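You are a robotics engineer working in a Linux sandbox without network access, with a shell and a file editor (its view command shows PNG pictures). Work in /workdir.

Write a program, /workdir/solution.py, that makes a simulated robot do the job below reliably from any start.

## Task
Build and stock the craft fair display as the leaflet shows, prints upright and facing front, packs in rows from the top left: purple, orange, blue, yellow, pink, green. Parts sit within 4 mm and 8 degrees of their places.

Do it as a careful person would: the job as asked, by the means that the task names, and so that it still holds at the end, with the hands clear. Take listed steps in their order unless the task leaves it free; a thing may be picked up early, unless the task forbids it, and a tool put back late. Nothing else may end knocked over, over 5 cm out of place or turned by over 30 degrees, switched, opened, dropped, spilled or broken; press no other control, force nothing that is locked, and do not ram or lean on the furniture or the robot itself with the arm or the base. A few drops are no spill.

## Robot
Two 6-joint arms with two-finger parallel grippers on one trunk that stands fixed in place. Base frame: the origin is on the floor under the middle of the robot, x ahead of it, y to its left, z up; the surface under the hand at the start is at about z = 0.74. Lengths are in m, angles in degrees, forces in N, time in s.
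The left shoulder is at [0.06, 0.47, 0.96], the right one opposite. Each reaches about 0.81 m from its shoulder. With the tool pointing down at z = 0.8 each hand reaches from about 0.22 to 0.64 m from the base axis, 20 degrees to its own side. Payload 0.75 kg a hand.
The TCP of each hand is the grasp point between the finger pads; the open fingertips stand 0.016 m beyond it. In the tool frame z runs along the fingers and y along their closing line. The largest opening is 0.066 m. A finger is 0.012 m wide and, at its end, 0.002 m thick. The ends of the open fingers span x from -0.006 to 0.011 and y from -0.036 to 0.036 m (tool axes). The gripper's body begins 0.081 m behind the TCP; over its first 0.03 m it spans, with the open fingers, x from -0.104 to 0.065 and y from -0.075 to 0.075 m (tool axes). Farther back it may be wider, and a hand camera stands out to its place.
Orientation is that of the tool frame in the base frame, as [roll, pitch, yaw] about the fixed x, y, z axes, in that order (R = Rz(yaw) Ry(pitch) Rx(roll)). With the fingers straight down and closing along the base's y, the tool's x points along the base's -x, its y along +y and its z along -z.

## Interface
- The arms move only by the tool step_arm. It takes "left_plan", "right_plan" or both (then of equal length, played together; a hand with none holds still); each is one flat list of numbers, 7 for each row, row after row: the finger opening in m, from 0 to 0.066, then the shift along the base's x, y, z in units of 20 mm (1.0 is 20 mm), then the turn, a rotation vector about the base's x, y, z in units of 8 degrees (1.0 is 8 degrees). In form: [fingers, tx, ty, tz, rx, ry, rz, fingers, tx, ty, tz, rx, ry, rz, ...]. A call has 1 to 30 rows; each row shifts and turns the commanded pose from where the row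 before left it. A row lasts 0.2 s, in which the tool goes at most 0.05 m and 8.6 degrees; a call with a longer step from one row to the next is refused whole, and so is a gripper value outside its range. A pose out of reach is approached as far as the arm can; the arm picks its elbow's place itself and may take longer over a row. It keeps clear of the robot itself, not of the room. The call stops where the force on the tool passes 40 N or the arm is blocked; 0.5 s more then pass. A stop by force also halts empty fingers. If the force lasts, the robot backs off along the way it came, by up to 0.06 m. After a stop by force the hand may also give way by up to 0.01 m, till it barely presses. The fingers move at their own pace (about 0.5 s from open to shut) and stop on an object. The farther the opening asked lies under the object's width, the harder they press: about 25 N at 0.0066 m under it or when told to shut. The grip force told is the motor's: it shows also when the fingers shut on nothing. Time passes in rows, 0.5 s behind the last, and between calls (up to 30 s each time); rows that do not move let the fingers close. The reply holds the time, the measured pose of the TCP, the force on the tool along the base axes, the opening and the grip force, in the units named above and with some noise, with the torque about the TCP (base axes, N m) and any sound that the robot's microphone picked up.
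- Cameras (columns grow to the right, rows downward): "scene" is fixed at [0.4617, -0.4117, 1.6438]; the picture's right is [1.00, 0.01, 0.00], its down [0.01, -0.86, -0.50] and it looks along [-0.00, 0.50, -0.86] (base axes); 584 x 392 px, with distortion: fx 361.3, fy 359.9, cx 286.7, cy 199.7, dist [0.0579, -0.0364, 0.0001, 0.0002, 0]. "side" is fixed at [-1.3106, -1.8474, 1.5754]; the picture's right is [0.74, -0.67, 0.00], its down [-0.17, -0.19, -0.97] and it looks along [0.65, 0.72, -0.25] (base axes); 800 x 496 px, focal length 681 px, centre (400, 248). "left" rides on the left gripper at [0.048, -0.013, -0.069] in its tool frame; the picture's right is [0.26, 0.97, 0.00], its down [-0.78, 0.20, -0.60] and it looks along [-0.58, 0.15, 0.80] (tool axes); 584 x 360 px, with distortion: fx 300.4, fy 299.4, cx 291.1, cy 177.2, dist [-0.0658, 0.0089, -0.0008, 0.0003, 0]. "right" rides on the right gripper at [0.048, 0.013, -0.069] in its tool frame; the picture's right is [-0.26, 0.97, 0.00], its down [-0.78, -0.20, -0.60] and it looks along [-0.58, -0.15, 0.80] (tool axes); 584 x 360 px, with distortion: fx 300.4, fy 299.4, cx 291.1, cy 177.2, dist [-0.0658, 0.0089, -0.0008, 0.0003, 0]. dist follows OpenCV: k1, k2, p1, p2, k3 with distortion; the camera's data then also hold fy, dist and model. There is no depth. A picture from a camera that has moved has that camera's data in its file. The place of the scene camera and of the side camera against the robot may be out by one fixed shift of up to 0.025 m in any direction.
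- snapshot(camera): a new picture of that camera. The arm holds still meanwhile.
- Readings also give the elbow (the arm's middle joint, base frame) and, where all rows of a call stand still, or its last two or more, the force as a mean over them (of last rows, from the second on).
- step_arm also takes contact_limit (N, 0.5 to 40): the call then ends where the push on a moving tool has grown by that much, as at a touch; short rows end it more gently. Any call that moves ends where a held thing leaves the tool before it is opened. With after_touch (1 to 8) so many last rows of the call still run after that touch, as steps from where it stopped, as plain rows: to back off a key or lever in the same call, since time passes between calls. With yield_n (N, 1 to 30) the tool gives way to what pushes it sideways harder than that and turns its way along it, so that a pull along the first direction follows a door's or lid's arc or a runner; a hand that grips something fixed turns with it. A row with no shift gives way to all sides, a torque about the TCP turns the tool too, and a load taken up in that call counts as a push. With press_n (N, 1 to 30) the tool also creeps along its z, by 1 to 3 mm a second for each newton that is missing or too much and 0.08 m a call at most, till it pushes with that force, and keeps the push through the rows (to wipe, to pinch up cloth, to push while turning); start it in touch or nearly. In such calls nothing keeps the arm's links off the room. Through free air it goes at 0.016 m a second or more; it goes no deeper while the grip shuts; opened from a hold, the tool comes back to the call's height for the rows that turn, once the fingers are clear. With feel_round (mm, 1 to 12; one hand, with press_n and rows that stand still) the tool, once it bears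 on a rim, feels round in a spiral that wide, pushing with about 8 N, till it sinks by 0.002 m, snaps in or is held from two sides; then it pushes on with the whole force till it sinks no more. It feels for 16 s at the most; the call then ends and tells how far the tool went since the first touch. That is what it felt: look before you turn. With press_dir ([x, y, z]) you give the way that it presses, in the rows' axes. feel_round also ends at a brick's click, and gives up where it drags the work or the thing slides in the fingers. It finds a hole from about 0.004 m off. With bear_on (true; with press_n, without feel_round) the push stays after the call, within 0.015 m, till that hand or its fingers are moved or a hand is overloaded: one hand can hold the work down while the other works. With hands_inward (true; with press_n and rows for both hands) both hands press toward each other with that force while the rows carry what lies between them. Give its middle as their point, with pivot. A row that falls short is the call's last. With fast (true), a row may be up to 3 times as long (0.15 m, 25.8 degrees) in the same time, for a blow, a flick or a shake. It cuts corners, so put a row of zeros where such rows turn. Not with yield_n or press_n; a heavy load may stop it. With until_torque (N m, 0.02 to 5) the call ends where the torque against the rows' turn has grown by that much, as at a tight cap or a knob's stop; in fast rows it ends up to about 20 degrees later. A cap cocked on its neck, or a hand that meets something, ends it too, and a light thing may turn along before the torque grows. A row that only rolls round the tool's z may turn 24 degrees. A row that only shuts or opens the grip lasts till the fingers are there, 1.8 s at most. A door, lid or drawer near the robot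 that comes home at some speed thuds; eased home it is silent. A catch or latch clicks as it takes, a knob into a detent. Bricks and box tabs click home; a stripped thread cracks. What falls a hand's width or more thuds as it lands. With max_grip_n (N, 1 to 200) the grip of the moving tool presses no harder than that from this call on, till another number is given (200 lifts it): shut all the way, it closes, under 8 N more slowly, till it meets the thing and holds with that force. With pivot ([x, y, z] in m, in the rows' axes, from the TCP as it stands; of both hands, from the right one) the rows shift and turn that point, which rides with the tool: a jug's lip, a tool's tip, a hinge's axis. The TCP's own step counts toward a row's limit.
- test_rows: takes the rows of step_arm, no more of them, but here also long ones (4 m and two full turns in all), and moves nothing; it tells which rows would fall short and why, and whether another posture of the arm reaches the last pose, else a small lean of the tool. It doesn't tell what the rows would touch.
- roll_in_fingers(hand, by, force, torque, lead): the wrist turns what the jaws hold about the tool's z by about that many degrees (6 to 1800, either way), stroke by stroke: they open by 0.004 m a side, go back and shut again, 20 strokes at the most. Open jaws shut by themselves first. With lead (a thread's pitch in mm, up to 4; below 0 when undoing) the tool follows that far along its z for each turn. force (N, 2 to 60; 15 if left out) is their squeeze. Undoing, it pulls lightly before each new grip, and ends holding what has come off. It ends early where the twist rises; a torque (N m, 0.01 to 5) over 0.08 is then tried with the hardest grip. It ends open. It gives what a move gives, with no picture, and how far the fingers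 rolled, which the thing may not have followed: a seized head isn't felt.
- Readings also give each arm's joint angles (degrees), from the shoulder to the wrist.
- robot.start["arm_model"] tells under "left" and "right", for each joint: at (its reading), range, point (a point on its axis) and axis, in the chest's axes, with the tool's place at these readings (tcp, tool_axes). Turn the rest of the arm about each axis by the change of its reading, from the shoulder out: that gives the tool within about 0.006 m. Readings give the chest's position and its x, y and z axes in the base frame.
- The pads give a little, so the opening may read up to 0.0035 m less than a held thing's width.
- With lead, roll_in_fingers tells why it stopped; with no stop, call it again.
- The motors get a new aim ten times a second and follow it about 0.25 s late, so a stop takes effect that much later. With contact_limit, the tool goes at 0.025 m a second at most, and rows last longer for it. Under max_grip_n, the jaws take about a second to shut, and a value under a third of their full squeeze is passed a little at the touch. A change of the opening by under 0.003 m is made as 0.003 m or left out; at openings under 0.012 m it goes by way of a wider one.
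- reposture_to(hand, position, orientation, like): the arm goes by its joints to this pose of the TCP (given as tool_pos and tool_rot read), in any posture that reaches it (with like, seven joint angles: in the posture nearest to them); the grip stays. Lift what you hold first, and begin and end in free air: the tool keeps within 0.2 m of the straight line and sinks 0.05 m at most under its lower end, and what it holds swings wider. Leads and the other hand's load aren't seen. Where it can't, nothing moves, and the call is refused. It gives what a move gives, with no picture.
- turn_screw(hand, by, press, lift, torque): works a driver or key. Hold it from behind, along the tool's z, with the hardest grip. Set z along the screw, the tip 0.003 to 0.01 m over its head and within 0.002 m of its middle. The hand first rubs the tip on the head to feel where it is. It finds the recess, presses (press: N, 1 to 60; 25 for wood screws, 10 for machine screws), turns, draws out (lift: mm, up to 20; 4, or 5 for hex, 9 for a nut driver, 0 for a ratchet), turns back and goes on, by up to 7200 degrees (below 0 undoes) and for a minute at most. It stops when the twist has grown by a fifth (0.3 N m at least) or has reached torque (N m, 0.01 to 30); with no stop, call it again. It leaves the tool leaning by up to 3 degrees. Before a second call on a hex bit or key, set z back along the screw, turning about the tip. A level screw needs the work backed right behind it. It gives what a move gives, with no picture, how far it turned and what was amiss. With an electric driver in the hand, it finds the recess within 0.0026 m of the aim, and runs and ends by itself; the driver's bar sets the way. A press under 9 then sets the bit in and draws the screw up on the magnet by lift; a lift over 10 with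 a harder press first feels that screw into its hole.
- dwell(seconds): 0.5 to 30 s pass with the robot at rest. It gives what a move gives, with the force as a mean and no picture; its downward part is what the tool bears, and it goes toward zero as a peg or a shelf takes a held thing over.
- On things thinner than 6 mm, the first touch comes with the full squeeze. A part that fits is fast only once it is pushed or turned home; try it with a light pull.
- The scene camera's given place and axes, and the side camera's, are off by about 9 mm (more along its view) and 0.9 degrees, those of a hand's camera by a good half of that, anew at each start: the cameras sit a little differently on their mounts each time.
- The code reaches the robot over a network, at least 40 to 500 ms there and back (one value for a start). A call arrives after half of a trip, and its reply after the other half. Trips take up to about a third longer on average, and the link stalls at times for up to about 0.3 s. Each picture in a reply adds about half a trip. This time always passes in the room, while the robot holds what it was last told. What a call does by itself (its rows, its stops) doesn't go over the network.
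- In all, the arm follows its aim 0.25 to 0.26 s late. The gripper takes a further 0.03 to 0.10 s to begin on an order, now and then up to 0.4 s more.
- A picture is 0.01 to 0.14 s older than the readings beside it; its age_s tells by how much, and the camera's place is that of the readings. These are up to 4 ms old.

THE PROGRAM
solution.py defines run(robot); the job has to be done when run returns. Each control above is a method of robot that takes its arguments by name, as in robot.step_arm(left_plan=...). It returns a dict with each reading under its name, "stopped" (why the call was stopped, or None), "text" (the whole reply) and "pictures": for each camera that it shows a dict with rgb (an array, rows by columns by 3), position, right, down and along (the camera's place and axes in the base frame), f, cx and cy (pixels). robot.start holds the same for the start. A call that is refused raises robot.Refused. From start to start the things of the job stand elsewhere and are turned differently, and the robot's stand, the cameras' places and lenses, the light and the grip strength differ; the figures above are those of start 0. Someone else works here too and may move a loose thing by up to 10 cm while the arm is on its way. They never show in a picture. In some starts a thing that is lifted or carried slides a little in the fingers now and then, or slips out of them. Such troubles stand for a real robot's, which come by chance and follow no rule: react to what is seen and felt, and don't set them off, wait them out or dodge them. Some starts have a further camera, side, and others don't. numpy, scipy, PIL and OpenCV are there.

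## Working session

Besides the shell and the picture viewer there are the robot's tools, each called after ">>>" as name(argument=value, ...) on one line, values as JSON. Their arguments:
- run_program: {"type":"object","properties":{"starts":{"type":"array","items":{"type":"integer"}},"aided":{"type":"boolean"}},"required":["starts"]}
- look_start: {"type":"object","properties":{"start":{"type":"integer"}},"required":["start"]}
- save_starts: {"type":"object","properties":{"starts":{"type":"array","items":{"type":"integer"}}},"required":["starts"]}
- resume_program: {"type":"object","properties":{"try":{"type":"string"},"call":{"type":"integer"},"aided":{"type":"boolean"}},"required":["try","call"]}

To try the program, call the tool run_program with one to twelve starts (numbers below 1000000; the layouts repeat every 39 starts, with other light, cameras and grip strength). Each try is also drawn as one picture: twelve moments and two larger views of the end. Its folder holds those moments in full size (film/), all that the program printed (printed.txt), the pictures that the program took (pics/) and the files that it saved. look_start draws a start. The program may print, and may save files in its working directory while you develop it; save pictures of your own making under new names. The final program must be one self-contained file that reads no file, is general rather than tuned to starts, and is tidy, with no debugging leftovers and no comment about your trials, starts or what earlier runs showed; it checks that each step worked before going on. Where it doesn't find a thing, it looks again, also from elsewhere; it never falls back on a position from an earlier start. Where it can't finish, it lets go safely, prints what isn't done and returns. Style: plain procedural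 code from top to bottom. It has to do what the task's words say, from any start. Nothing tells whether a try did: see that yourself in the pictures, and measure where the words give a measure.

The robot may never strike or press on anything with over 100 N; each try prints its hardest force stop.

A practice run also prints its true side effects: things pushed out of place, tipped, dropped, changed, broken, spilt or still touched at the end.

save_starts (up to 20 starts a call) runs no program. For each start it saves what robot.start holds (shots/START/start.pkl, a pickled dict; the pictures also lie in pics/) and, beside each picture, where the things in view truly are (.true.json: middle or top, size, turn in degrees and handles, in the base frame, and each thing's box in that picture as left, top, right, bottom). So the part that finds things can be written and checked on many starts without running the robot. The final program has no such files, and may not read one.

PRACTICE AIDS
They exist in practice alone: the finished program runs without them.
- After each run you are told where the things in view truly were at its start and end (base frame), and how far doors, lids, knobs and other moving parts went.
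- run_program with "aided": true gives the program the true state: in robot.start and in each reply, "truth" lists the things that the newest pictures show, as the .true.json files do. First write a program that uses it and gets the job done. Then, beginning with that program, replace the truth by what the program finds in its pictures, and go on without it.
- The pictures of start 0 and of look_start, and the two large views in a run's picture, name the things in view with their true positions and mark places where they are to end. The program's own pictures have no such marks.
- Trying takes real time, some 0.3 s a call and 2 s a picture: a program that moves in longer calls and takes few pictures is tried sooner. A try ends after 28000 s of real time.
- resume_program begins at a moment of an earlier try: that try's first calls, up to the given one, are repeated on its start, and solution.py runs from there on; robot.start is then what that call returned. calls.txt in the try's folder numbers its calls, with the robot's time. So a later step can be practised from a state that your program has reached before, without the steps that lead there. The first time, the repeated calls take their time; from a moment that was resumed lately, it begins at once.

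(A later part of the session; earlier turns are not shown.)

>>> run_program(starts=[170,171,172,173,174,175,176,177,178,179,180,181])

```text
start 170: the program ran to its end; ended at 901 s after 416 calls; force stops 0; side effects: none; picture: runs/045_start170/film.png
truly, at the start (base frame, m): stepped side middle [0.511, -0.149, 0.831], turned -90.0 degrees; stepped side middle [0.511, -0.197, 0.831], turned -90.0 degrees; slotted shelf middle [0.38, 0.37, 0.759], turned -88.0 degrees; slotted shelf middle [0.325, 0.365, 0.759], turned -85.0 degrees; slotted shelf middle [0.49, 0.366, 0.759], turned -92.0 degrees; navy sign middle [0.58, 0.366, 0.782], turned -90.0 degrees; pink sticker pack middle [0.57, -0.259, 0.781], turned -90.0 degrees; green sticker pack middle [0.38, -0.337, 0.781], turned -90.0 degrees; blue sticker pack middle [0.57, -0.337, 0.781], turned -90.0 degrees; yellow sticker pack middle [0.475, -0.259, 0.781], turned -90.0 degrees; purple sticker pack middle [0.38, -0.259, 0.781], turned -90.0 degrees; orange sticker pack middle [0.475, -0.337, 0.781], turned -90.0 degrees; price tag middle [0.365, 0.186, 0.78], turned -90.0 degrees; purple tester spray middle [0.319, -0.351, 0.799], turned -158.0 degrees; display board middle [0.465, 0.056, 0.752], turned -90.0 degrees; display base middle [0.495, 0.056, 0.755], turned -90.0 degrees
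truly, at the end (base frame, m): stepped side middle [0.495, 0.141, 0.831], turned -90.0 degrees; stepped side middle [0.496, -0.029, 0.831], turned -90.0 degrees; slotted shelf middle [0.447, 0.055, 0.78], turned -90.0 degrees; slotted shelf middle [0.523, 0.055, 0.828], turned 90.0 degrees; slotted shelf middle [0.485, 0.055, 0.804], turned -90.0 degrees; navy sign middle [0.555, 0.057, 0.908], turned -90.0 degrees; pink sticker pack middle [0.447, 0.094, 0.808], turned -90.0 degrees; green sticker pack middle [0.447, 0.015, 0.808], turned -90.0 degrees; blue sticker pack middle [0.486, 0.095, 0.832], turned -90.0 degrees; yellow sticker pack middle [0.485, 0.015, 0.832], turned -90.0 degrees; purple sticker pack middle [0.523, 0.094, 0.856], turned -90.0 degrees; orange sticker pack middle [0.523, 0.014, 0.856], turned -90.0 degrees; price tag middle [0.447, 0.197, 0.78], turned -90.0 degrees; purple tester spray middle [0.453, -0.093, 0.803], turned -90.0 degrees
bottom shelf: the shelf 1 is not seen where it was
bottom shelf: something has been moved
The display is built and stocked.
sim 900 s, real 1787 s, cpu 173 s, from 14:59:17, calls 416, done 14

start 171: the program ran to its end; ended at 1366 s after 777 calls; force stops 0; side effects: none; picture: runs/045_start171/film.png
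truly, at the start (base frame, m): stepped side middle [0.561, -0.149, 0.831], turned -90.0 degrees; stepped side middle [0.561, -0.197, 0.831], turned -90.0 degrees; slotted shelf middle [0.43, 0.37, 0.759], turned -88.0 degrees; slotted shelf middle [0.485, 0.368, 0.759], turned -90.0 degrees; slotted shelf middle [0.54, 0.366, 0.759], turned -92.0 degrees; navy sign middle [0.63, 0.366, 0.782], turned -90.0 degrees; pink sticker pack middle [0.62, -0.259, 0.781], turned -90.0 degrees; green sticker pack middle [0.43, -0.337, 0.781], turned -90.0 degrees; blue sticker pack middle [0.62, -0.337, 0.781], turned -90.0 degrees; yellow sticker pack middle [0.525, -0.259, 0.781], turned -90.0 degrees; purple sticker pack middle [0.43, -0.259, 0.781], turned -90.0 degrees; orange sticker pack middle [0.525, -0.337, 0.781], turned -90.0 degrees; price tag middle [0.415, 0.186, 0.78], turned -90.0 degrees; purple tester spray middle [0.39, -0.09, 0.799], turned -62.0 degrees; display base middle [0.545, 0.056, 0.755], turned -90.0 degrees; display board middle [0.515, 0.056, 0.752], turned -90.0 degrees
truly, at the end (base frame, m): stepped side middle [0.545, -0.029, 0.831], turned -90.0 degrees; stepped side middle [0.546, 0.141, 0.831], turned -90.0 degrees; slotted shelf middle [0.496, 0.057, 0.78], turned -90.0 degrees; slotted shelf middle [0.572, 0.055, 0.828], turned -90.0 degrees; slotted shelf middle [0.535, 0.057, 0.804], turned -90.0 degrees; navy sign middle [0.605, 0.056, 0.908], turned -90.0 degrees; pink sticker pack middle [0.497, 0.097, 0.808], turned -90.0 degrees; green sticker pack middle [0.496, 0.018, 0.808], turned -90.0 degrees; blue sticker pack middle [0.536, 0.096, 0.832], turned -90.0 degrees; yellow sticker pack middle [0.536, 0.018, 0.832],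 turned -90.0 degrees; purple sticker pack middle [0.573, 0.094, 0.856], turned -90.0 degrees; orange sticker pack middle [0.572, 0.015, 0.856], turned -90.0 degrees; price tag middle [0.497, 0.196, 0.78], turned -90.0 degrees; purple tester spray middle [0.502, -0.094, 0.803], turned -90.0 degrees
top shelf: the shelf 1 does not go in
top shelf: the shelf 1 does not go in
top shelf: the shelf 1 does not go in
top shelf: the shelf 1 does not go in
tester spray: the spray has slipped out
The display is built and stocked.
sim 1366 s, real 3053 s, cpu 250 s, from 14:58:40, calls 777, done 14

start 172: the program ran to its end; ended at 667 s after 365 calls; force stops 0; side effects: none; picture: runs/045_start172/film.png
truly, at the start (base frame, m): stepped side middle [0.511, -0.149, 0.831], turned -90.0 degrees; stepped side middle [0.511, -0.197, 0.831], turned -90.0 degrees; slotted shelf middle [0.34, 0.365, 0.759], turned -77.0 degrees; slotted shelf middle [0.435, 0.368, 0.759], turned -90.0 degrees; slotted shelf middle [0.532, 0.424, 0.759], turned 102.0 degrees; navy sign middle [0.58, 0.366, 0.782], turned -90.0 degrees; pink sticker pack middle [0.57, -0.259, 0.781], turned -90.0 degrees; green sticker pack middle [0.38, -0.337, 0.781], turned -90.0 degrees; blue sticker pack middle [0.57, -0.337, 0.781], turned -90.0 degrees; yellow sticker pack middle [0.475, -0.259, 0.781], turned -90.0 degrees; purple sticker pack middle [0.38, -0.259, 0.781], turned -90.0 degrees; orange sticker pack middle [0.475, -0.337, 0.781], turned -90.0 degrees; price tag middle [0.365, 0.186, 0.78], turned -90.0 degrees; purple tester spray middle [0.32, 0.053, 0.799], turned 82.0 degrees; display base middle [0.495, 0.056, 0.755], turned -90.0 degrees; display board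 middle [0.465, 0.056, 0.752], turned -90.0 degrees
truly, at the end (base frame, m): stepped side middle [0.496, 0.141, 0.831], turned -90.0 degrees; stepped side middle [0.496, -0.029, 0.831], turned -90.0 degrees; slotted shelf middle [0.524, 0.055, 0.828], turned 90.0 degrees; slotted shelf middle [0.447, 0.056, 0.78], turned -90.0 degrees; slotted shelf middle [0.486, 0.056, 0.804], turned 90.0 degrees; navy sign middle [0.556, 0.055, 0.908], turned -90.0 degrees; pink sticker pack middle [0.447, 0.095, 0.808], turned -90.0 degrees; green sticker pack middle [0.447, 0.015, 0.808], turned -90.0 degrees; blue sticker pack middle [0.486, 0.095, 0.832], turned -90.0 degrees; yellow sticker pack middle [0.486, 0.015, 0.832], turned -89.0 degrees; purple sticker pack middle [0.524, 0.095, 0.856], turned -90.0 degrees; orange sticker pack middle [0.524, 0.015, 0.856], turned -90.0 degrees; price tag middle [0.447, 0.197, 0.78], turned -90.0 degrees; purple tester spray middle [0.453, -0.094, 0.803], turned -90.0 degrees
The display is built and stocked.
sim 667 s, real 1398 s, cpu 122 s, from 14:59:15, calls 365, done 14

start 173: the program ran to its end; ended at 825 s after 408 calls; force stops 0; side effects: none; picture: runs/045_start173/film.png
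truly, at the start (base frame, m): stepped side middle [0.561, -0.149, 0.831], turned -90.0 degrees; stepped side middle [0.561, -0.197, 0.831], turned -90.0 degrees; slotted shelf middle [0.395, 0.36, 0.759], turned 101.0 degrees; slotted shelf middle [0.521, 0.456, 0.759], turned 98.0 degrees; slotted shelf middle [0.582, 0.444, 0.759], turned -89.0 degrees; navy sign middle [0.63, 0.366, 0.782], turned -90.0 degrees; pink sticker pack middle [0.62, -0.259, 0.781], turned -90.0 degrees; green sticker pack middle [0.43, -0.337, 0.781], turned -90.0 degrees; blue sticker pack middle [0.62, -0.337, 0.781], turned -90.0 degrees; yellow sticker pack middle [0.525, -0.259, 0.781], turned -90.0 degrees; purple sticker pack middle [0.43, -0.259, 0.781], turned -90.0 degrees; orange sticker pack middle [0.525, -0.337, 0.781], turned -90.0 degrees; price tag middle [0.415, 0.186, 0.78], turned -90.0 degrees; purple tester spray middle [0.666, -0.271, 0.799], turned 121.0 degrees; display board middle [0.515, 0.056, 0.752], turned -90.0 degrees; display base middle [0.545, 0.056, 0.755], turned -90.0 degrees
truly, at the end (base frame, m): stepped side middle [0.546, 0.141, 0.831], turned -90.0 degrees; stepped side middle [0.546, -0.029, 0.831], turned -90.0 degrees; slotted shelf middle [0.498, 0.056, 0.78], turned 90.0 degrees; slotted shelf middle [0.535, 0.056, 0.804], turned 90.0 degrees; slotted shelf middle [0.574, 0.056, 0.828], turned -90.0 degrees; navy sign middle [0.606, 0.056, 0.908], turned -90.0 degrees; pink sticker pack middle [0.499, 0.096, 0.808], turned -90.0 degrees; green sticker pack middle [0.499, 0.017, 0.808], turned -90.0 degrees; blue sticker pack middle [0.535, 0.096, 0.832], turned -90.0 degrees; yellow sticker pack middle [0.534, 0.015, 0.832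], turned -90.0 degrees; purple sticker pack middle [0.574, 0.097, 0.856], turned -90.0 degrees; orange sticker pack middle [0.574, 0.017, 0.856], turned -90.0 degrees; price tag middle [0.497, 0.198, 0.78], turned -89.0 degrees; purple tester spray middle [0.503, -0.094, 0.803], turned -90.0 degrees
The display is built and stocked.
sim 825 s, real 1624 s, cpu 127 s, from 14:59:17, calls 408, done 14

start 174: the program ran to its end; ended at 791 s after 416 calls; force stops 0; side effects: none; picture: runs/045_start174/film.png
truly, at the start (base frame, m): stepped side middle [0.511, -0.149, 0.831], turned -90.0 degrees; stepped side middle [0.511, -0.197, 0.831], turned -90.0 degrees; slotted shelf middle [0.38, 0.37, 0.759], turned -88.0 degrees; slotted shelf middle [0.437, 0.424, 0.759], turned -96.0 degrees; slotted shelf middle [0.325, 0.406, 0.759], turned -90.0 degrees; navy sign middle [0.58, 0.366, 0.782], turned -90.0 degrees; pink sticker pack middle [0.57, -0.259, 0.781], turned -90.0 degrees; green sticker pack middle [0.38, -0.337, 0.781], turned -90.0 degrees; blue sticker pack middle [0.57, -0.337, 0.781], turned -90.0 degrees; yellow sticker pack middle [0.475, -0.259, 0.781], turned -90.0 degrees; purple sticker pack middle [0.38, -0.259, 0.781], turned -90.0 degrees; orange sticker pack middle [0.475, -0.337, 0.781], turned -90.0 degrees; price tag middle [0.365, 0.186, 0.78], turned -90.0 degrees; purple tester spray middle [0.325, -0.315, 0.799], turned 44.0 degrees; display board middle [0.465, 0.056, 0.752], turned -90.0 degrees; display base middle [0.495, 0.056, 0.755], turned -90.0 degrees
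truly, at the end (base frame, m): stepped side middle [0.496, 0.141, 0.831], turned -90.0 degrees; stepped side middle [0.496, -0.029, 0.831], turned -90.0 degrees; slotted shelf middle [0.486, 0.056, 0.804], turned -90.0 degrees; slotted shelf middle [0.448, 0.055, 0.78], turned -90.0 degrees; slotted shelf middle [0.523, 0.057, 0.828], turned -90.0 degrees; navy sign middle [0.556, 0.056, 0.908], turned -90.0 degrees; pink sticker pack middle [0.449, 0.095, 0.808], turned -90.0 degrees; green sticker pack middle [0.449, 0.016, 0.808], turned -90.0 degrees; blue sticker pack middle [0.487, 0.095, 0.832], turned -90.0 degrees; yellow sticker pack middle [0.487, 0.017, 0.832], turned -90.0 degrees; purple sticker pack middle [0.523, 0.098, 0.856], turned -90.0 degrees; orange sticker pack middle [0.524, 0.016, 0.856], turned -90.0 degrees; price tag middle [0.448, 0.197, 0.78], turned -90.0 degrees; purple tester spray middle [0.454, -0.093, 0.803], turned -90.0 degrees
middle shelf: the shelf 3 has slipped out
Not done: bottom shelf
sim 791 s, real 1687 s, cpu 158 s, from 14:58:39, calls 416, done 14

start 175: the program ran to its end; ended at 749 s after 408 calls; force stops 0; side effects: none; picture: runs/045_start175/film.png
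truly, at the start (base frame, m): stepped side middle [0.511, -0.099, 0.831], turned -90.0 degrees; stepped side middle [0.511, -0.147, 0.831], turned -90.0 degrees; slotted shelf middle [0.364, 0.474, 0.759], turned 100.0 degrees; slotted shelf middle [0.434, 0.466, 0.759], turned 88.0 degrees; slotted shelf middle [0.49, 0.416, 0.759], turned -92.0 degrees; navy sign middle [0.58, 0.416, 0.782], turned -90.0 degrees; pink sticker pack middle [0.57, -0.209, 0.781], turned -90.0 degrees; green sticker pack middle [0.38, -0.287, 0.781], turned -90.0 degrees; blue sticker pack middle [0.57, -0.287, 0.781], turned -90.0 degrees; yellow sticker pack middle [0.475, -0.209, 0.781], turned -90.0 degrees; purple sticker pack middle [0.38, -0.209, 0.781], turned -90.0 degrees; orange sticker pack middle [0.475, -0.287, 0.781], turned -90.0 degrees; price tag middle [0.365, 0.236, 0.78], turned -90.0 degrees; purple tester spray middle [0.338, 0.063, 0.799], turned -65.0 degrees; display base middle [0.495, 0.106, 0.755], turned -90.0 degrees; display board middle [0.465, 0.106, 0.752], turned -90.0 degrees
truly, at the end (base frame, m): stepped side middle [0.496, 0.191, 0.831], turned -90.0 degrees; stepped side middle [0.496, 0.021, 0.831], turned -90.0 degrees; slotted shelf middle [0.524, 0.107, 0.828], turned 90.0 degrees; slotted shelf middle [0.486, 0.107, 0.804], turned 90.0 degrees; slotted shelf middle [0.448, 0.107, 0.78], turned -90.0 degrees; navy sign middle [0.556, 0.105, 0.908], turned -90.0 degrees; pink sticker pack middle [0.449, 0.146, 0.808], turned -90.0 degrees; green sticker pack middle [0.449, 0.067, 0.808], turned -90.0 degrees; blue sticker pack middle [0.487, 0.147, 0.832], turned -90.0 degrees; yellow sticker pack middle [0.486, 0.068, 0.832],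 turned -90.0 degrees; purple sticker pack middle [0.524, 0.147, 0.856], turned -90.0 degrees; orange sticker pack middle [0.524, 0.067, 0.856], turned -90.0 degrees; price tag middle [0.447, 0.247, 0.78], turned -90.0 degrees; purple tester spray middle [0.453, -0.043, 0.803], turned -90.0 degrees
The display is built and stocked.
sim 749 s, real 1500 s, cpu 125 s, from 14:59:47, calls 408, done 14

start 176: the program ran to its end; ended at 720 s after 383 calls; force stops 0; side effects: none; picture: runs/045_start176/film.png
truly, at the start (base frame, m): stepped side middle [0.511, -0.149, 0.831], turned -90.0 degrees; stepped side middle [0.511, -0.197, 0.831], turned -90.0 degrees; slotted shelf middle [0.344, 0.334, 0.759], turned -112.0 degrees; slotted shelf middle [0.435, 0.368, 0.759], turned -90.0 degrees; slotted shelf middle [0.49, 0.366, 0.759], turned -92.0 degrees; navy sign middle [0.58, 0.366, 0.782], turned -90.0 degrees; pink sticker pack middle [0.57, -0.259, 0.781], turned -90.0 degrees; green sticker pack middle [0.38, -0.337, 0.781], turned -90.0 degrees; blue sticker pack middle [0.57, -0.337, 0.781], turned -90.0 degrees; yellow sticker pack middle [0.475, -0.259, 0.781], turned -90.0 degrees; purple sticker pack middle [0.38, -0.259, 0.781], turned -90.0 degrees; orange sticker pack middle [0.475, -0.337, 0.781], turned -90.0 degrees; price tag middle [0.365, 0.186, 0.78], turned -90.0 degrees; purple tester spray middle [0.628, -0.157, 0.799], turned 44.0 degrees; display board middle [0.465, 0.056, 0.752], turned -90.0 degrees; display base middle [0.495, 0.056, 0.755], turned -90.0 degrees
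truly, at the end (base frame, m): stepped side middle [0.496, 0.141, 0.831], turned -90.0 degrees; stepped side middle [0.496, -0.029, 0.831], turned -90.0 degrees; slotted shelf middle [0.524, 0.055, 0.828], turned -90.0 degrees; slotted shelf middle [0.448, 0.055, 0.78], turned -90.0 degrees; slotted shelf middle [0.486, 0.056, 0.804], turned -90.0 degrees; navy sign middle [0.556, 0.056, 0.908], turned -90.0 degrees; pink sticker pack middle [0.449, 0.095, 0.808], turned -90.0 degrees; green sticker pack middle [0.448, 0.015, 0.808], turned -90.0 degrees; blue sticker pack middle [0.486, 0.095, 0.832], turned -90.0 degrees; yellow sticker pack middle [0.487, 0.016, 0.832], turned -90.0 degrees; purple sticker pack middle [0.524, 0.095, 0.856], turned -90.0 degrees; orange sticker pack middle [0.524, 0.015, 0.856], turned -90.0 degrees; price tag middle [0.447, 0.197, 0.78], turned -90.0 degrees; purple tester spray middle [0.454, -0.093, 0.803], turned -86.0 degrees
The display is built and stocked.
sim 720 s, real 1475 s, cpu 125 s, from 14:59:15, calls 383, done 14

start 177: the program ran to its end; ended at 987 s after 493 calls; force stops 0; side effects: none; picture: runs/045_start177/film.png
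truly, at the start (base frame, m): stepped side middle [0.561, -0.149, 0.831], turned -90.0 degrees; stepped side middle [0.561, -0.197, 0.831], turned -90.0 degrees; slotted shelf middle [0.382, 0.353, 0.759], turned 83.0 degrees; slotted shelf middle [0.485, 0.368, 0.759], turned -90.0 degrees; slotted shelf middle [0.572, 0.423, 0.759], turned -73.0 degrees; navy sign middle [0.63, 0.366, 0.782], turned -90.0 degrees; pink sticker pack middle [0.62, -0.259, 0.781], turned -90.0 degrees; green sticker pack middle [0.43, -0.337, 0.781], turned -90.0 degrees; blue sticker pack middle [0.62, -0.337, 0.781], turned -90.0 degrees; yellow sticker pack middle [0.525, -0.259, 0.781], turned -90.0 degrees; purple sticker pack middle [0.43, -0.259, 0.781], turned -90.0 degrees; orange sticker pack middle [0.525, -0.337, 0.781], turned -90.0 degrees; price tag middle [0.415, 0.186, 0.78], turned -90.0 degrees; purple tester spray middle [0.74, -0.185, 0.765], turned 0.0 degrees; display board middle [0.515, 0.056, 0.752], turned -90.0 degrees; display base middle [0.545, 0.056, 0.755], turned -90.0 degrees
truly, at the end (base frame, m): stepped side middle [0.546, -0.029, 0.831], turned -90.0 degrees; stepped side middle [0.546, 0.141, 0.831], turned -90.0 degrees; slotted shelf middle [0.574, 0.057, 0.828], turned -90.0 degrees; slotted shelf middle [0.498, 0.056, 0.78], turned -90.0 degrees; slotted shelf middle [0.536, 0.056, 0.804], turned -90.0 degrees; navy sign middle [0.606, 0.057, 0.908], turned -90.0 degrees; pink sticker pack middle [0.499, 0.095, 0.808], turned -90.0 degrees; green sticker pack middle [0.498, 0.016, 0.808], turned -90.0 degrees; blue sticker pack middle [0.537, 0.096, 0.832], turned -90.0 degrees; yellow sticker pack middle [0.537, 0.017, 0.832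], turned -90.0 degrees; purple sticker pack middle [0.574, 0.096, 0.856], turned -90.0 degrees; orange sticker pack middle [0.574, 0.018, 0.856], turned -90.0 degrees; price tag middle [0.497, 0.197, 0.78], turned -90.0 degrees; purple tester spray middle [0.503, -0.093, 0.803], turned -90.0 degrees
bottom shelf: the shelf 2 has slipped out
middle shelf: the shelf 1 has slipped out
sign: the sign does not sit right
tester spray: the spray needs another grip
The display is built and stocked.
sim 987 s, real 1907 s, cpu 210 s, from 14:59:49, calls 493, done 14

start 178: the program ran to its end; ended at 731 s after 370 calls; force stops 0; side effects: none; picture: runs/045_start178/film.png
truly, at the start (base frame, m): stepped side middle [0.511, -0.149, 0.831], turned -90.0 degrees; stepped side middle [0.511, -0.197, 0.831], turned -90.0 degrees; slotted shelf middle [0.358, 0.418, 0.759], turned 77.0 degrees; slotted shelf middle [0.435, 0.368, 0.759], turned -90.0 degrees; slotted shelf middle [0.49, 0.366, 0.759], turned -92.0 degrees; navy sign middle [0.58, 0.366, 0.782], turned -90.0 degrees; pink sticker pack middle [0.57, -0.259, 0.781], turned -90.0 degrees; green sticker pack middle [0.38, -0.337, 0.781], turned -90.0 degrees; blue sticker pack middle [0.57, -0.337, 0.781], turned -90.0 degrees; yellow sticker pack middle [0.475, -0.259, 0.781], turned -90.0 degrees; purple sticker pack middle [0.38, -0.259, 0.781], turned -90.0 degrees; orange sticker pack middle [0.475, -0.337, 0.781], turned -90.0 degrees; price tag middle [0.365, 0.186, 0.78], turned -90.0 degrees; purple tester spray middle [0.314, -0.25, 0.799], turned 75.0 degrees; display board middle [0.465, 0.056, 0.752], turned -90.0 degrees; display base middle [0.495, 0.056, 0.755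], turned -90.0 degrees
truly, at the end (base frame, m): stepped side middle [0.495, 0.141, 0.831], turned -90.0 degrees; stepped side middle [0.495, -0.029, 0.831], turned -90.0 degrees; slotted shelf middle [0.523, 0.056, 0.828], turned 90.0 degrees; slotted shelf middle [0.485, 0.056, 0.804], turned -90.0 degrees; slotted shelf middle [0.447, 0.056, 0.78], turned -90.0 degrees; navy sign middle [0.554, 0.057, 0.908], turned -90.0 degrees; pink sticker pack middle [0.448, 0.095, 0.808], turned -90.0 degrees; green sticker pack middle [0.448, 0.017, 0.808], turned -90.0 degrees; blue sticker pack middle [0.485, 0.096, 0.832], turned -90.0 degrees; yellow sticker pack middle [0.484, 0.017, 0.832], turned -90.0 degrees; purple sticker pack middle [0.524, 0.096, 0.856], turned -90.0 degrees; orange sticker pack middle [0.524, 0.015, 0.856], turned -90.0 degrees; price tag middle [0.446, 0.197, 0.78], turned -90.0 degrees; purple tester spray middle [0.453, -0.092, 0.803], turned -90.0 degrees
The display is built and stocked.
sim 731 s, real 1553 s, cpu 121 s, from 14:58:39, calls 370, done 14

start 179: the program ran to its end; ended at 730 s after 393 calls; force stops 0; side effects: none; picture: runs/045_start179/film.png
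truly, at the start (base frame, m): stepped side middle [0.511, -0.149, 0.831], turned -90.0 degrees; stepped side middle [0.511, -0.197, 0.831], turned -90.0 degrees; slotted shelf middle [0.367, 0.401, 0.759], turned -73.0 degrees; slotted shelf middle [0.435, 0.368, 0.759], turned -90.0 degrees; slotted shelf middle [0.63, 0.368, 0.758], turned 97.0 degrees; navy sign middle [0.58, 0.366, 0.782], turned -90.0 degrees; pink sticker pack middle [0.57, -0.259, 0.781], turned -90.0 degrees; green sticker pack middle [0.38, -0.337, 0.781], turned -90.0 degrees; blue sticker pack middle [0.57, -0.337, 0.781], turned -90.0 degrees; yellow sticker pack middle [0.475, -0.259, 0.781], turned -90.0 degrees; purple sticker pack middle [0.38, -0.259, 0.781], turned -90.0 degrees; orange sticker pack middle [0.475, -0.337, 0.781], turned -90.0 degrees; price tag middle [0.365, 0.186, 0.78], turned -90.0 degrees; purple tester spray middle [0.429, -0.239, 0.799], turned 92.0 degrees; display base middle [0.495, 0.056, 0.755], turned -90.0 degrees; display board middle [0.465, 0.056, 0.752], turned -90.0 degrees
truly, at the end (base frame, m): stepped side middle [0.496, 0.141, 0.831], turned -90.0 degrees; stepped side middle [0.496, -0.029, 0.831], turned -90.0 degrees; slotted shelf middle [0.485, 0.056, 0.804], turned 90.0 degrees; slotted shelf middle [0.524, 0.055, 0.828], turned -90.0 degrees; slotted shelf middle [0.448, 0.057, 0.78], turned -90.0 degrees; navy sign middle [0.555, 0.056, 0.908], turned -90.0 degrees; pink sticker pack middle [0.448, 0.096, 0.808], turned -90.0 degrees; green sticker pack middle [0.448, 0.018, 0.808], turned -90.0 degrees; blue sticker pack middle [0.486, 0.095, 0.832], turned -90.0 degrees; yellow sticker pack middle [0.485, 0.015, 0.832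], turned -90.0 degrees; purple sticker pack middle [0.525, 0.094, 0.856], turned -90.0 degrees; orange sticker pack middle [0.524, 0.015, 0.856], turned -90.0 degrees; price tag middle [0.448, 0.197, 0.78], turned -90.0 degrees; purple tester spray middle [0.453, -0.093, 0.803], turned -90.0 degrees
The display is built and stocked.
sim 730 s, real 1551 s, cpu 123 s, from 14:58:40, calls 393, done 14

start 180: the program ran to its end; ended at 722 s after 397 calls; force stops 0; side effects: none; picture: runs/045_start180/film.png
truly, at the start (base frame, m): stepped side middle [0.511, -0.149, 0.831], turned -90.0 degrees; stepped side middle [0.511, -0.197, 0.831], turned -90.0 degrees; slotted shelf middle [0.33, 0.367, 0.759], turned 106.0 degrees; slotted shelf middle [0.622, 0.442, 0.759], turned 88.0 degrees; slotted shelf middle [0.528, 0.354, 0.759], turned -102.0 degrees; navy sign middle [0.58, 0.366, 0.782], turned -90.0 degrees; pink sticker pack middle [0.57, -0.259, 0.781], turned -90.0 degrees; green sticker pack middle [0.38, -0.337, 0.781], turned -90.0 degrees; blue sticker pack middle [0.57, -0.337, 0.781], turned -90.0 degrees; yellow sticker pack middle [0.475, -0.259, 0.781], turned -90.0 degrees; purple sticker pack middle [0.38, -0.259, 0.781], turned -90.0 degrees; orange sticker pack middle [0.475, -0.337, 0.781], turned -90.0 degrees; price tag middle [0.365, 0.186, 0.78], turned -90.0 degrees; purple tester spray middle [0.318, -0.12, 0.799], turned 71.0 degrees; display base middle [0.495, 0.056, 0.755], turned -90.0 degrees; display board middle [0.465, 0.056, 0.752], turned -90.0 degrees
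truly, at the end (base frame, m): stepped side middle [0.496, -0.029, 0.831], turned -90.0 degrees; stepped side middle [0.495, 0.141, 0.831], turned -90.0 degrees; slotted shelf middle [0.447, 0.055, 0.78], turned 90.0 degrees; slotted shelf middle [0.523, 0.057, 0.828], turned -90.0 degrees; slotted shelf middle [0.485, 0.056, 0.804], turned 90.0 degrees; navy sign middle [0.555, 0.057, 0.908], turned -90.0 degrees; pink sticker pack middle [0.448, 0.095, 0.808], turned -90.0 degrees; green sticker pack middle [0.448, 0.016, 0.808], turned -90.0 degrees; blue sticker pack middle [0.485, 0.096, 0.832], turned -89.0 degrees; yellow sticker pack middle [0.485, 0.015, 0.832], turned -90.0 degrees; purple sticker pack middle [0.524, 0.096, 0.856], turned -90.0 degrees; orange sticker pack middle [0.523, 0.017, 0.856], turned -90.0 degrees; price tag middle [0.446, 0.198, 0.78], turned -90.0 degrees; purple tester spray middle [0.452, -0.094, 0.803], turned -90.0 degrees
The display is built and stocked.
sim 722 s, real 1492 s, cpu 125 s, from 14:59:50, calls 397, done 14

start 181: the program ran to its end; ended at 902 s after 404 calls; force stops 0; side effects: none; picture: runs/045_start181/film.png
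truly, at the start (base frame, m): stepped side middle [0.461, -0.149, 0.831], turned -90.0 degrees; stepped side middle [0.461, -0.197, 0.831], turned -90.0 degrees; slotted shelf middle [0.31, 0.425, 0.759], turned -106.0 degrees; slotted shelf middle [0.385, 0.368, 0.759], turned -90.0 degrees; slotted shelf middle [0.44, 0.366, 0.759], turned -92.0 degrees; navy sign middle [0.53, 0.366, 0.782], turned -90.0 degrees; pink sticker pack middle [0.52, -0.259, 0.781], turned -90.0 degrees; green sticker pack middle [0.33, -0.337, 0.781], turned -90.0 degrees; blue sticker pack middle [0.52, -0.337, 0.781], turned -90.0 degrees; yellow sticker pack middle [0.425, -0.259, 0.781], turned -90.0 degrees; purple sticker pack middle [0.33, -0.259, 0.781], turned -90.0 degrees; orange sticker pack middle [0.425, -0.337, 0.781], turned -90.0 degrees; price tag middle [0.315, 0.186, 0.78], turned -90.0 degrees; purple tester spray middle [0.382, -0.273, 0.799], turned 51.0 degrees; display base middle [0.445, 0.056, 0.755], turned -90.0 degrees; display board middle [0.415, 0.056, 0.752], turned -90.0 degrees
truly, at the end (base frame, m): stepped side middle [0.445, 0.141, 0.831], turned -90.0 degrees; stepped side middle [0.445, -0.029, 0.831], turned -90.0 degrees; slotted shelf middle [0.473, 0.055, 0.828], turned -90.0 degrees; slotted shelf middle [0.435, 0.056, 0.804], turned -90.0 degrees; slotted shelf middle [0.397, 0.056, 0.78], turned -90.0 degrees; navy sign middle [0.505, 0.057, 0.908], turned -90.0 degrees; pink sticker pack middle [0.398, 0.095, 0.808], turned -90.0 degrees; green sticker pack middle [0.398, 0.016, 0.808], turned -90.0 degrees; blue sticker pack middle [0.435, 0.096, 0.832], turned -90.0 degrees; yellow sticker pack middle [0.436, 0.017, 0.832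], turned -90.0 degrees; purple sticker pack middle [0.474, 0.095, 0.856], turned -90.0 degrees; orange sticker pack middle [0.474, 0.014, 0.856], turned -90.0 degrees; price tag middle [0.397, 0.196, 0.78], turned -90.0 degrees; purple tester spray middle [0.403, -0.093, 0.803], turned -90.0 degrees
top shelf: the shelf 3 has slipped out
The display is built and stocked.
sim 901 s, real 1722 s, cpu 158 s, from 14:59:48, calls 404, done 14
```

```bash
cd /workdir; grep -v "play n" runs/045_start174/log.txt | tail -22 | cut -c1-200; echo; grep -v "play n" runs/045_start174/log.txt | grep -E "shelf" | cut -c1-190 | head -50
```

```text
 734.8 PUT_IN left lean0 sink0 w3 p[ 0 -1 40] a[ 0.   -0.26 -0.97] c[ 0.    0.97 -0.26] to [-48. 141.   2.] real 1576
 734.8   SHORT right 2.7
 742.9   look#77 n391 0.6s known 0.96/900 r [-0.2  0.4 -0.2  0.1  0.   0. ] l [-0.3  0.  -0.1 -0.1 -0.1  0.1]
 742.9        tag held 0.91/137 at [-45.7 137.7  68.2  -0.7   0.1  -0.1] moved [ 0.  -0.1 -0.  -0.2 -0.1  0. ] slip [ 1.  -0.1 -0.1 -0.  -0.2 -0.1]
 751.5   look#78 n398 0.6s known 0.97/790 r [-0.2  0.5 -0.   0.1  0.   0. ] l [-0.3 -0.1 -0.4 -0.1 -0.1 -0.1]
 751.5        tag held 0.94/83 at [-47.5 141.3   1.8   0.5   0.2   0.3] moved [-0.2 -0.2  0.2  0.2  0.3  0. ] slip [ 1.  -0.   0.2  0.3  0.  -0.1]
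 755.7   look#79 n402 0.6s known 0.96/1020 r [-0.3  0.8  0.2  0.1  0.   0. ] l [-0.2 -0.1 -0.2 -0.1 -0.1 -0. ]
 755.7        tag placed 0.95/101 at [-47.8 141.1   1.8   0.2   0.2  -0.1] moved [-0.3 -0.3 -0.  -0.3  0.  -0.4]
 755.7 GET_CLEAR  real 1618
 755.7 TAKE_STOCK
 761.4   look#80 n404 0.2s known 0.96/469 l [-0.6 -0.  -0.2 -0.1  0.  -0.1]
 761.4   look#81 n405 0.2s known 0.97/678 r [-0.7  0.6 -0.1  0.1 -0.   0.1]
 766.4   look#82 n407 0.2s known 0.94/446 l [-0.3  0.  -0.2 -0.1 -0.1 -0. ]
 766.4   look#83 n408 0.2s known 0.98/372 r [-0.4  0.6 -0.2  0.   0.1  0.1]
 772.2   look#84 n410 0.2s known 0.95/495 l [-0.2  0.2 -0.  -0.  -0.  -0. ]
 772.2   look#85 n411 0.2s known 0.91/696 r [ 0.   0.8  0.5  0.  -0.   0. ]
 775.9   look#86 n413 0.2s known 0.90/710 r [ 0.3  0.1  0.6  0.1 -0.  -0. ]
 779.6   look#87 n415 0.2s known 0.91/674 r [ 0.1  0.8  0.3  0.1 -0.   0. ]
 779.6   stock 10s []
 779.6 GET_CLEAR  real 1670
 791.1 left errors [-0.58  0.01  0.34  0.02 -0.18  0.01  0.11  0.31  0.29 -0.57  0.59 -2.1   0.   -0.04  0.01 -0.04 -0.05  0.  ] mount [ 4.14  5.86  2.12 -0.78  0.14 -0.17] board [490.53  56.7  745.3 
 791.1 right errors [-0.75 -0.22  0.72  0.11 -0.15  0.01  0.08  0.46 -0.37 -0.7   1.77  2.14 -0.   -0.06  0.11  0.17 -0.2   0.  ] mount [-2.13  1.29 -3.91 -0.07  0.11 -0.21] board [490.79  55.38 746.9

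  27.0         shelf 1 loose [-171.8  349.9    0.3] [4.4 0.1 0.3]
  27.0         shelf 2 loose [-58.1 368.    0. ] [  0.    0.2 174.4]
  27.0         shelf 3 loose [-115.   314.1    0.4] [-0.7  0.   2. ]
 145.3 DO_JOB bottom shelf real 408
 145.3 PICK_UP shelf 2 left cost 4.9 lean0 sink0 w20 p[ 0  0 15] a[ 0. -0. -1.] c[ 0.  1. -0.] real 413
 154.8        shelf 2 loose 0.98/171 at [-59.  367.4   1.    0.7   0.4 174.3] moved [ 0.8  0.6  0.9  0.1 -0.5 -0.1] [  0. -44. -44. -44.]
 154.8        shelf 1 loose 0.72/110 at [-170.8  349.8    0.6    0.4    0.1   -0.2] moved [ 0.9 -0.2  0.3  0.2 -4.4 -0.5]
 154.8        shelf 3 loose 0.97/115 at [-116.   313.4    0.6    0.     0.4    1.9] moved [-1.  -0.7  0.2  0.   1.  -0.2]
 179.3        shelf 2 held 0.92/286 at [-63.6  -0.7  66.9  -1.2  -0.6 179.6] moved [-1.4 -1.  -0.8 -0.4  0.4  0. ] slip [-0.5  0.   0.8  0.4 -0.3  0.1] [  0. -71. -71. -71.]
 189.9        shelf 2 held 0.95/283 at [ -47.6   -0.1   20.9   -0.1    0.4 -180. ] moved [ 0.  -0.8  0.1 -0.3 -0.1  0. ] slip [-0.6  0.1  0.9  0.3 -0.7  0.1] [  0. -90. -90. -90.]
 194.5        shelf 2 placed 0.99/274 at [-47.5  -0.6  21.   -0.1   0.1   0.1] moved [ 0.1 -0.5  0.1 -0.3  0.   0. ] [   0. -103. -103. -103.]
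 194.5 DO_JOB middle shelf real 519
 194.5 PICK_UP shelf 3 left cost 6.1 lean0 sink0 w20 p[ 0  0 15] a[ 0.   -0.26 -0.97] c[ 0.   -0.97  0.26] real 522
 203.4        shelf 3 loose 1.00/195 at [-115.9  313.6    0.9   -0.5    0.6    1.9] moved [ 0.1  0.2  0.3 -0.6  0.2  0. ] [  0. -44. -44. -44.]
 203.4        shelf 1 loose 0.91/211 at [-170.7  349.8    0.2    0.     0.1    0.2] moved [ 0.2 -0.  -0.4 -0.3  0.   0.4]
 214.6 SETBACK in put_in the shelf 3 has slipped out
 214.6 SETBACK in do_job the shelf 3 has slipped out
 224.4 LOOK_ROUND shelf 3 real 576
 257.2         shelf 1 loose [-170.   350.3    0.6] [0.3 0.1 0.3]
 257.2         shelf 3 loose [-64.7 273.4   7.4] [  -0.1    3.7 -177.4]
 257.2 DO_JOB middle shelf real 685
 257.2 PICK_UP shelf 3 left cost 4.2 lean0 sink0 w20 p[ 0  0 15] a[ 0.    0.26 -0.97] c[0.   0.97 0.26] real 687
 290.9        shelf 3 loose 1.00/190 at [ -65.3  273.4    7.3   -1.3   -6.2 -177.3] moved [ 0.6  0.  -0.1  0.3 -0.8 -0. ] [  0. -44. -44. -44.]
 290.9        shelf 1 loose 0.92/119 at [-170.2  350.2    0.     0.2    0.3    0.1] moved [-0.2 -0.1 -0.6  0.1  0.  -0.1]
 306.4        shelf 3 held 0.96/292 at [-22.7   0.5  91.   -0.6   0.5 179.8] moved [-0.1 -0.4 -0.3 -0.2  0.2 -0.2] slip [-0.2  0.1 -0.5  0.2 -0.2  0.3] [  0. -71. -71. -71.]
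 317.4        shelf 3 held 0.99/283 at [ -9.1  -0.1  45.   -0.   -0.1 180. ] moved [-0.2 -0.5  0.4 -0.  -0.1  0. ] slip [-0.3  0.1 -0.4  0.1 -0.3  0.2] [  0. -90. -90. -90.]
 322.4        shelf 3 placed 0.99/228 at [-9.1 -0.4 44.9 -0.1  0.1  0. ] moved [ 0.  -0.3 -0.1 -0.1  0.1  0. ] [   0. -103. -103. -103.]
 322.4 DO_JOB top shelf real 785
 322.4 PICK_UP shelf 1 left cost 7.6 lean0 sink0 w20 p[ 0 12 15] a[ 0.   -0.26 -0.97] c[ 0.   -0.97  0.26] real 785
 330.4        shelf 1 loose 0.98/182 at [-170.3  349.9    0.6   -0.6    0.5    0.3] moved [-0.1 -0.3  0.6 -0.8  0.2  0.1] [  0. -44. -44. -44.]
 344.0        shelf 1 held 0.99/247 at [  7.8   0.2 125.   -0.1  -0.2  -0.2] moved [-0.   0.2 -0.3  0.5 -0.3  0.1] slip [ 0.2  0.   0.   0.3 -0.4 -0. ] [  0. -71. -71. -71.]
 354.2        shelf 1 held 0.97/277 at [28.3  0.9 70.6 -0.3 -0.2  0.2] moved [ 0.   0.4  0.1 -0.2 -0.1 -0.1] slip [ 0.2 -0.  -0.   0.4 -0.4  0. ] [  0. -90. -90. -90.]
 359.9        shelf 1 placed 0.99/237 at [28.   0.7 69.4 -0.3 -0.3  0. ] moved [-0.3 -0.2 -1.2 -0.  -0.1 -0.2] [   0. -103. -103. -103.]
 435.7        shelf 1 placed 0.99/326 at [28.2  1.2 69.2  0.  -0.7  0. ] moved [ 0.2  0.5 -0.2  0.4 -0.3 -0. ]
 445.4        shelf 1 placed 0.96/192 at [28.2  1.8 69.   0.  -0.8  0. ] moved [-0.   0.6 -0.1 -0.  -0.2  0. ]
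 449.9        shelf 1 placed 0.96/246 at [28.3  1.8 68.9  0.1 -0.6  0.1] moved [ 0.1  0.  -0.2  0.1  0.2  0. ]
 484.6        shelf 1 placed 0.97/266 at [28.1  0.9 68.8  0.  -0.5  0. ] moved [-0.2 -1.  -0.  -0.   0.1 -0.1]
 492.8        shelf 1 placed 0.90/189 at [28.1  0.6 68.8 -0.  -0.4 -0. ] moved [-0.  -0.3 -0.1 -0.1  0.  -0. ]
 497.4        shelf 1 placed 0.88/194 at [28.2  0.4 69.  -0.  -0.4 -0.1] moved [ 0.1 -0.2  0.2  0.   0.  -0. ]
 542.4        shelf 3 placed 0.91/296 at [-8.8 -0.8 44.9 -0.  -0.3  0.1] moved [ 0.3 -0.3 -0.   0.1 -0.4  0.1]
 552.1        shelf 3 placed 0.90/281 at [-8.7 -0.9 44.9 -0.1 -0.3  0. ] moved [ 0.  -0.2 -0.  -0.1  0.  -0. ]
 557.4        shelf 3 placed 0.91/319 at [-8.7 -1.2 45.  -0.  -0.4  0.1] moved [ 0.  -0.3  0.1  0.1 -0.1  0. ]
 579.5        shelf 3 placed 0.96/136 at [-8.7 -0.9 44.9 -0.  -0.5 -0.1] moved [ 0.1  0.3 -0.1  0.  -0.1 -0.2]
 592.5        shelf 3 placed 0.96/125 at [-8.6  0.5 44.8 -0.  -0.4 -0. ] moved [ 0.   1.4 -0.1  0.   0.1  0.1]
 597.4        shelf 3 placed 0.99/167 at [-8.7  0.8 44.9  0.  -0.4 -0. ] moved [-0.1  0.3  0.1  0.  -0.1  0. ]
 631.0        shelf 2 placed 1.00/221 at [-47.1  -0.6  20.7   0.1  -0.4   0.1] moved [ 0.4 -0.  -0.3  0.1 -0.5 -0. ]
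 639.3        shelf 2 placed 1.00/226 at [-46.8  -1.   20.8  -0.   -0.4  -0. ] moved [ 0.3 -0.4  0.1 -0.1 -0.1 -0.1]
 643.8        shelf 2 placed 0.99/248 at [-46.7  -1.3  20.8   0.1  -0.5   0. ] moved [ 0.  -0.3 -0.   0.1 -0.   0. ]
 664.2        shelf 2 placed 0.99/134 at [-46.7  -1.2  20.6  -0.1  -0.5  -0.1] moved [ 0.1  0.2 -0.2 -0.2 -0.1 -0.1]
 681.1        shelf 2 placed 0.99/122 at [-46.6  -1.   20.4  -0.2  -0.3  -0.1] moved [ 0.   0.2 -0.1 -0.   0.2 -0. ]
```

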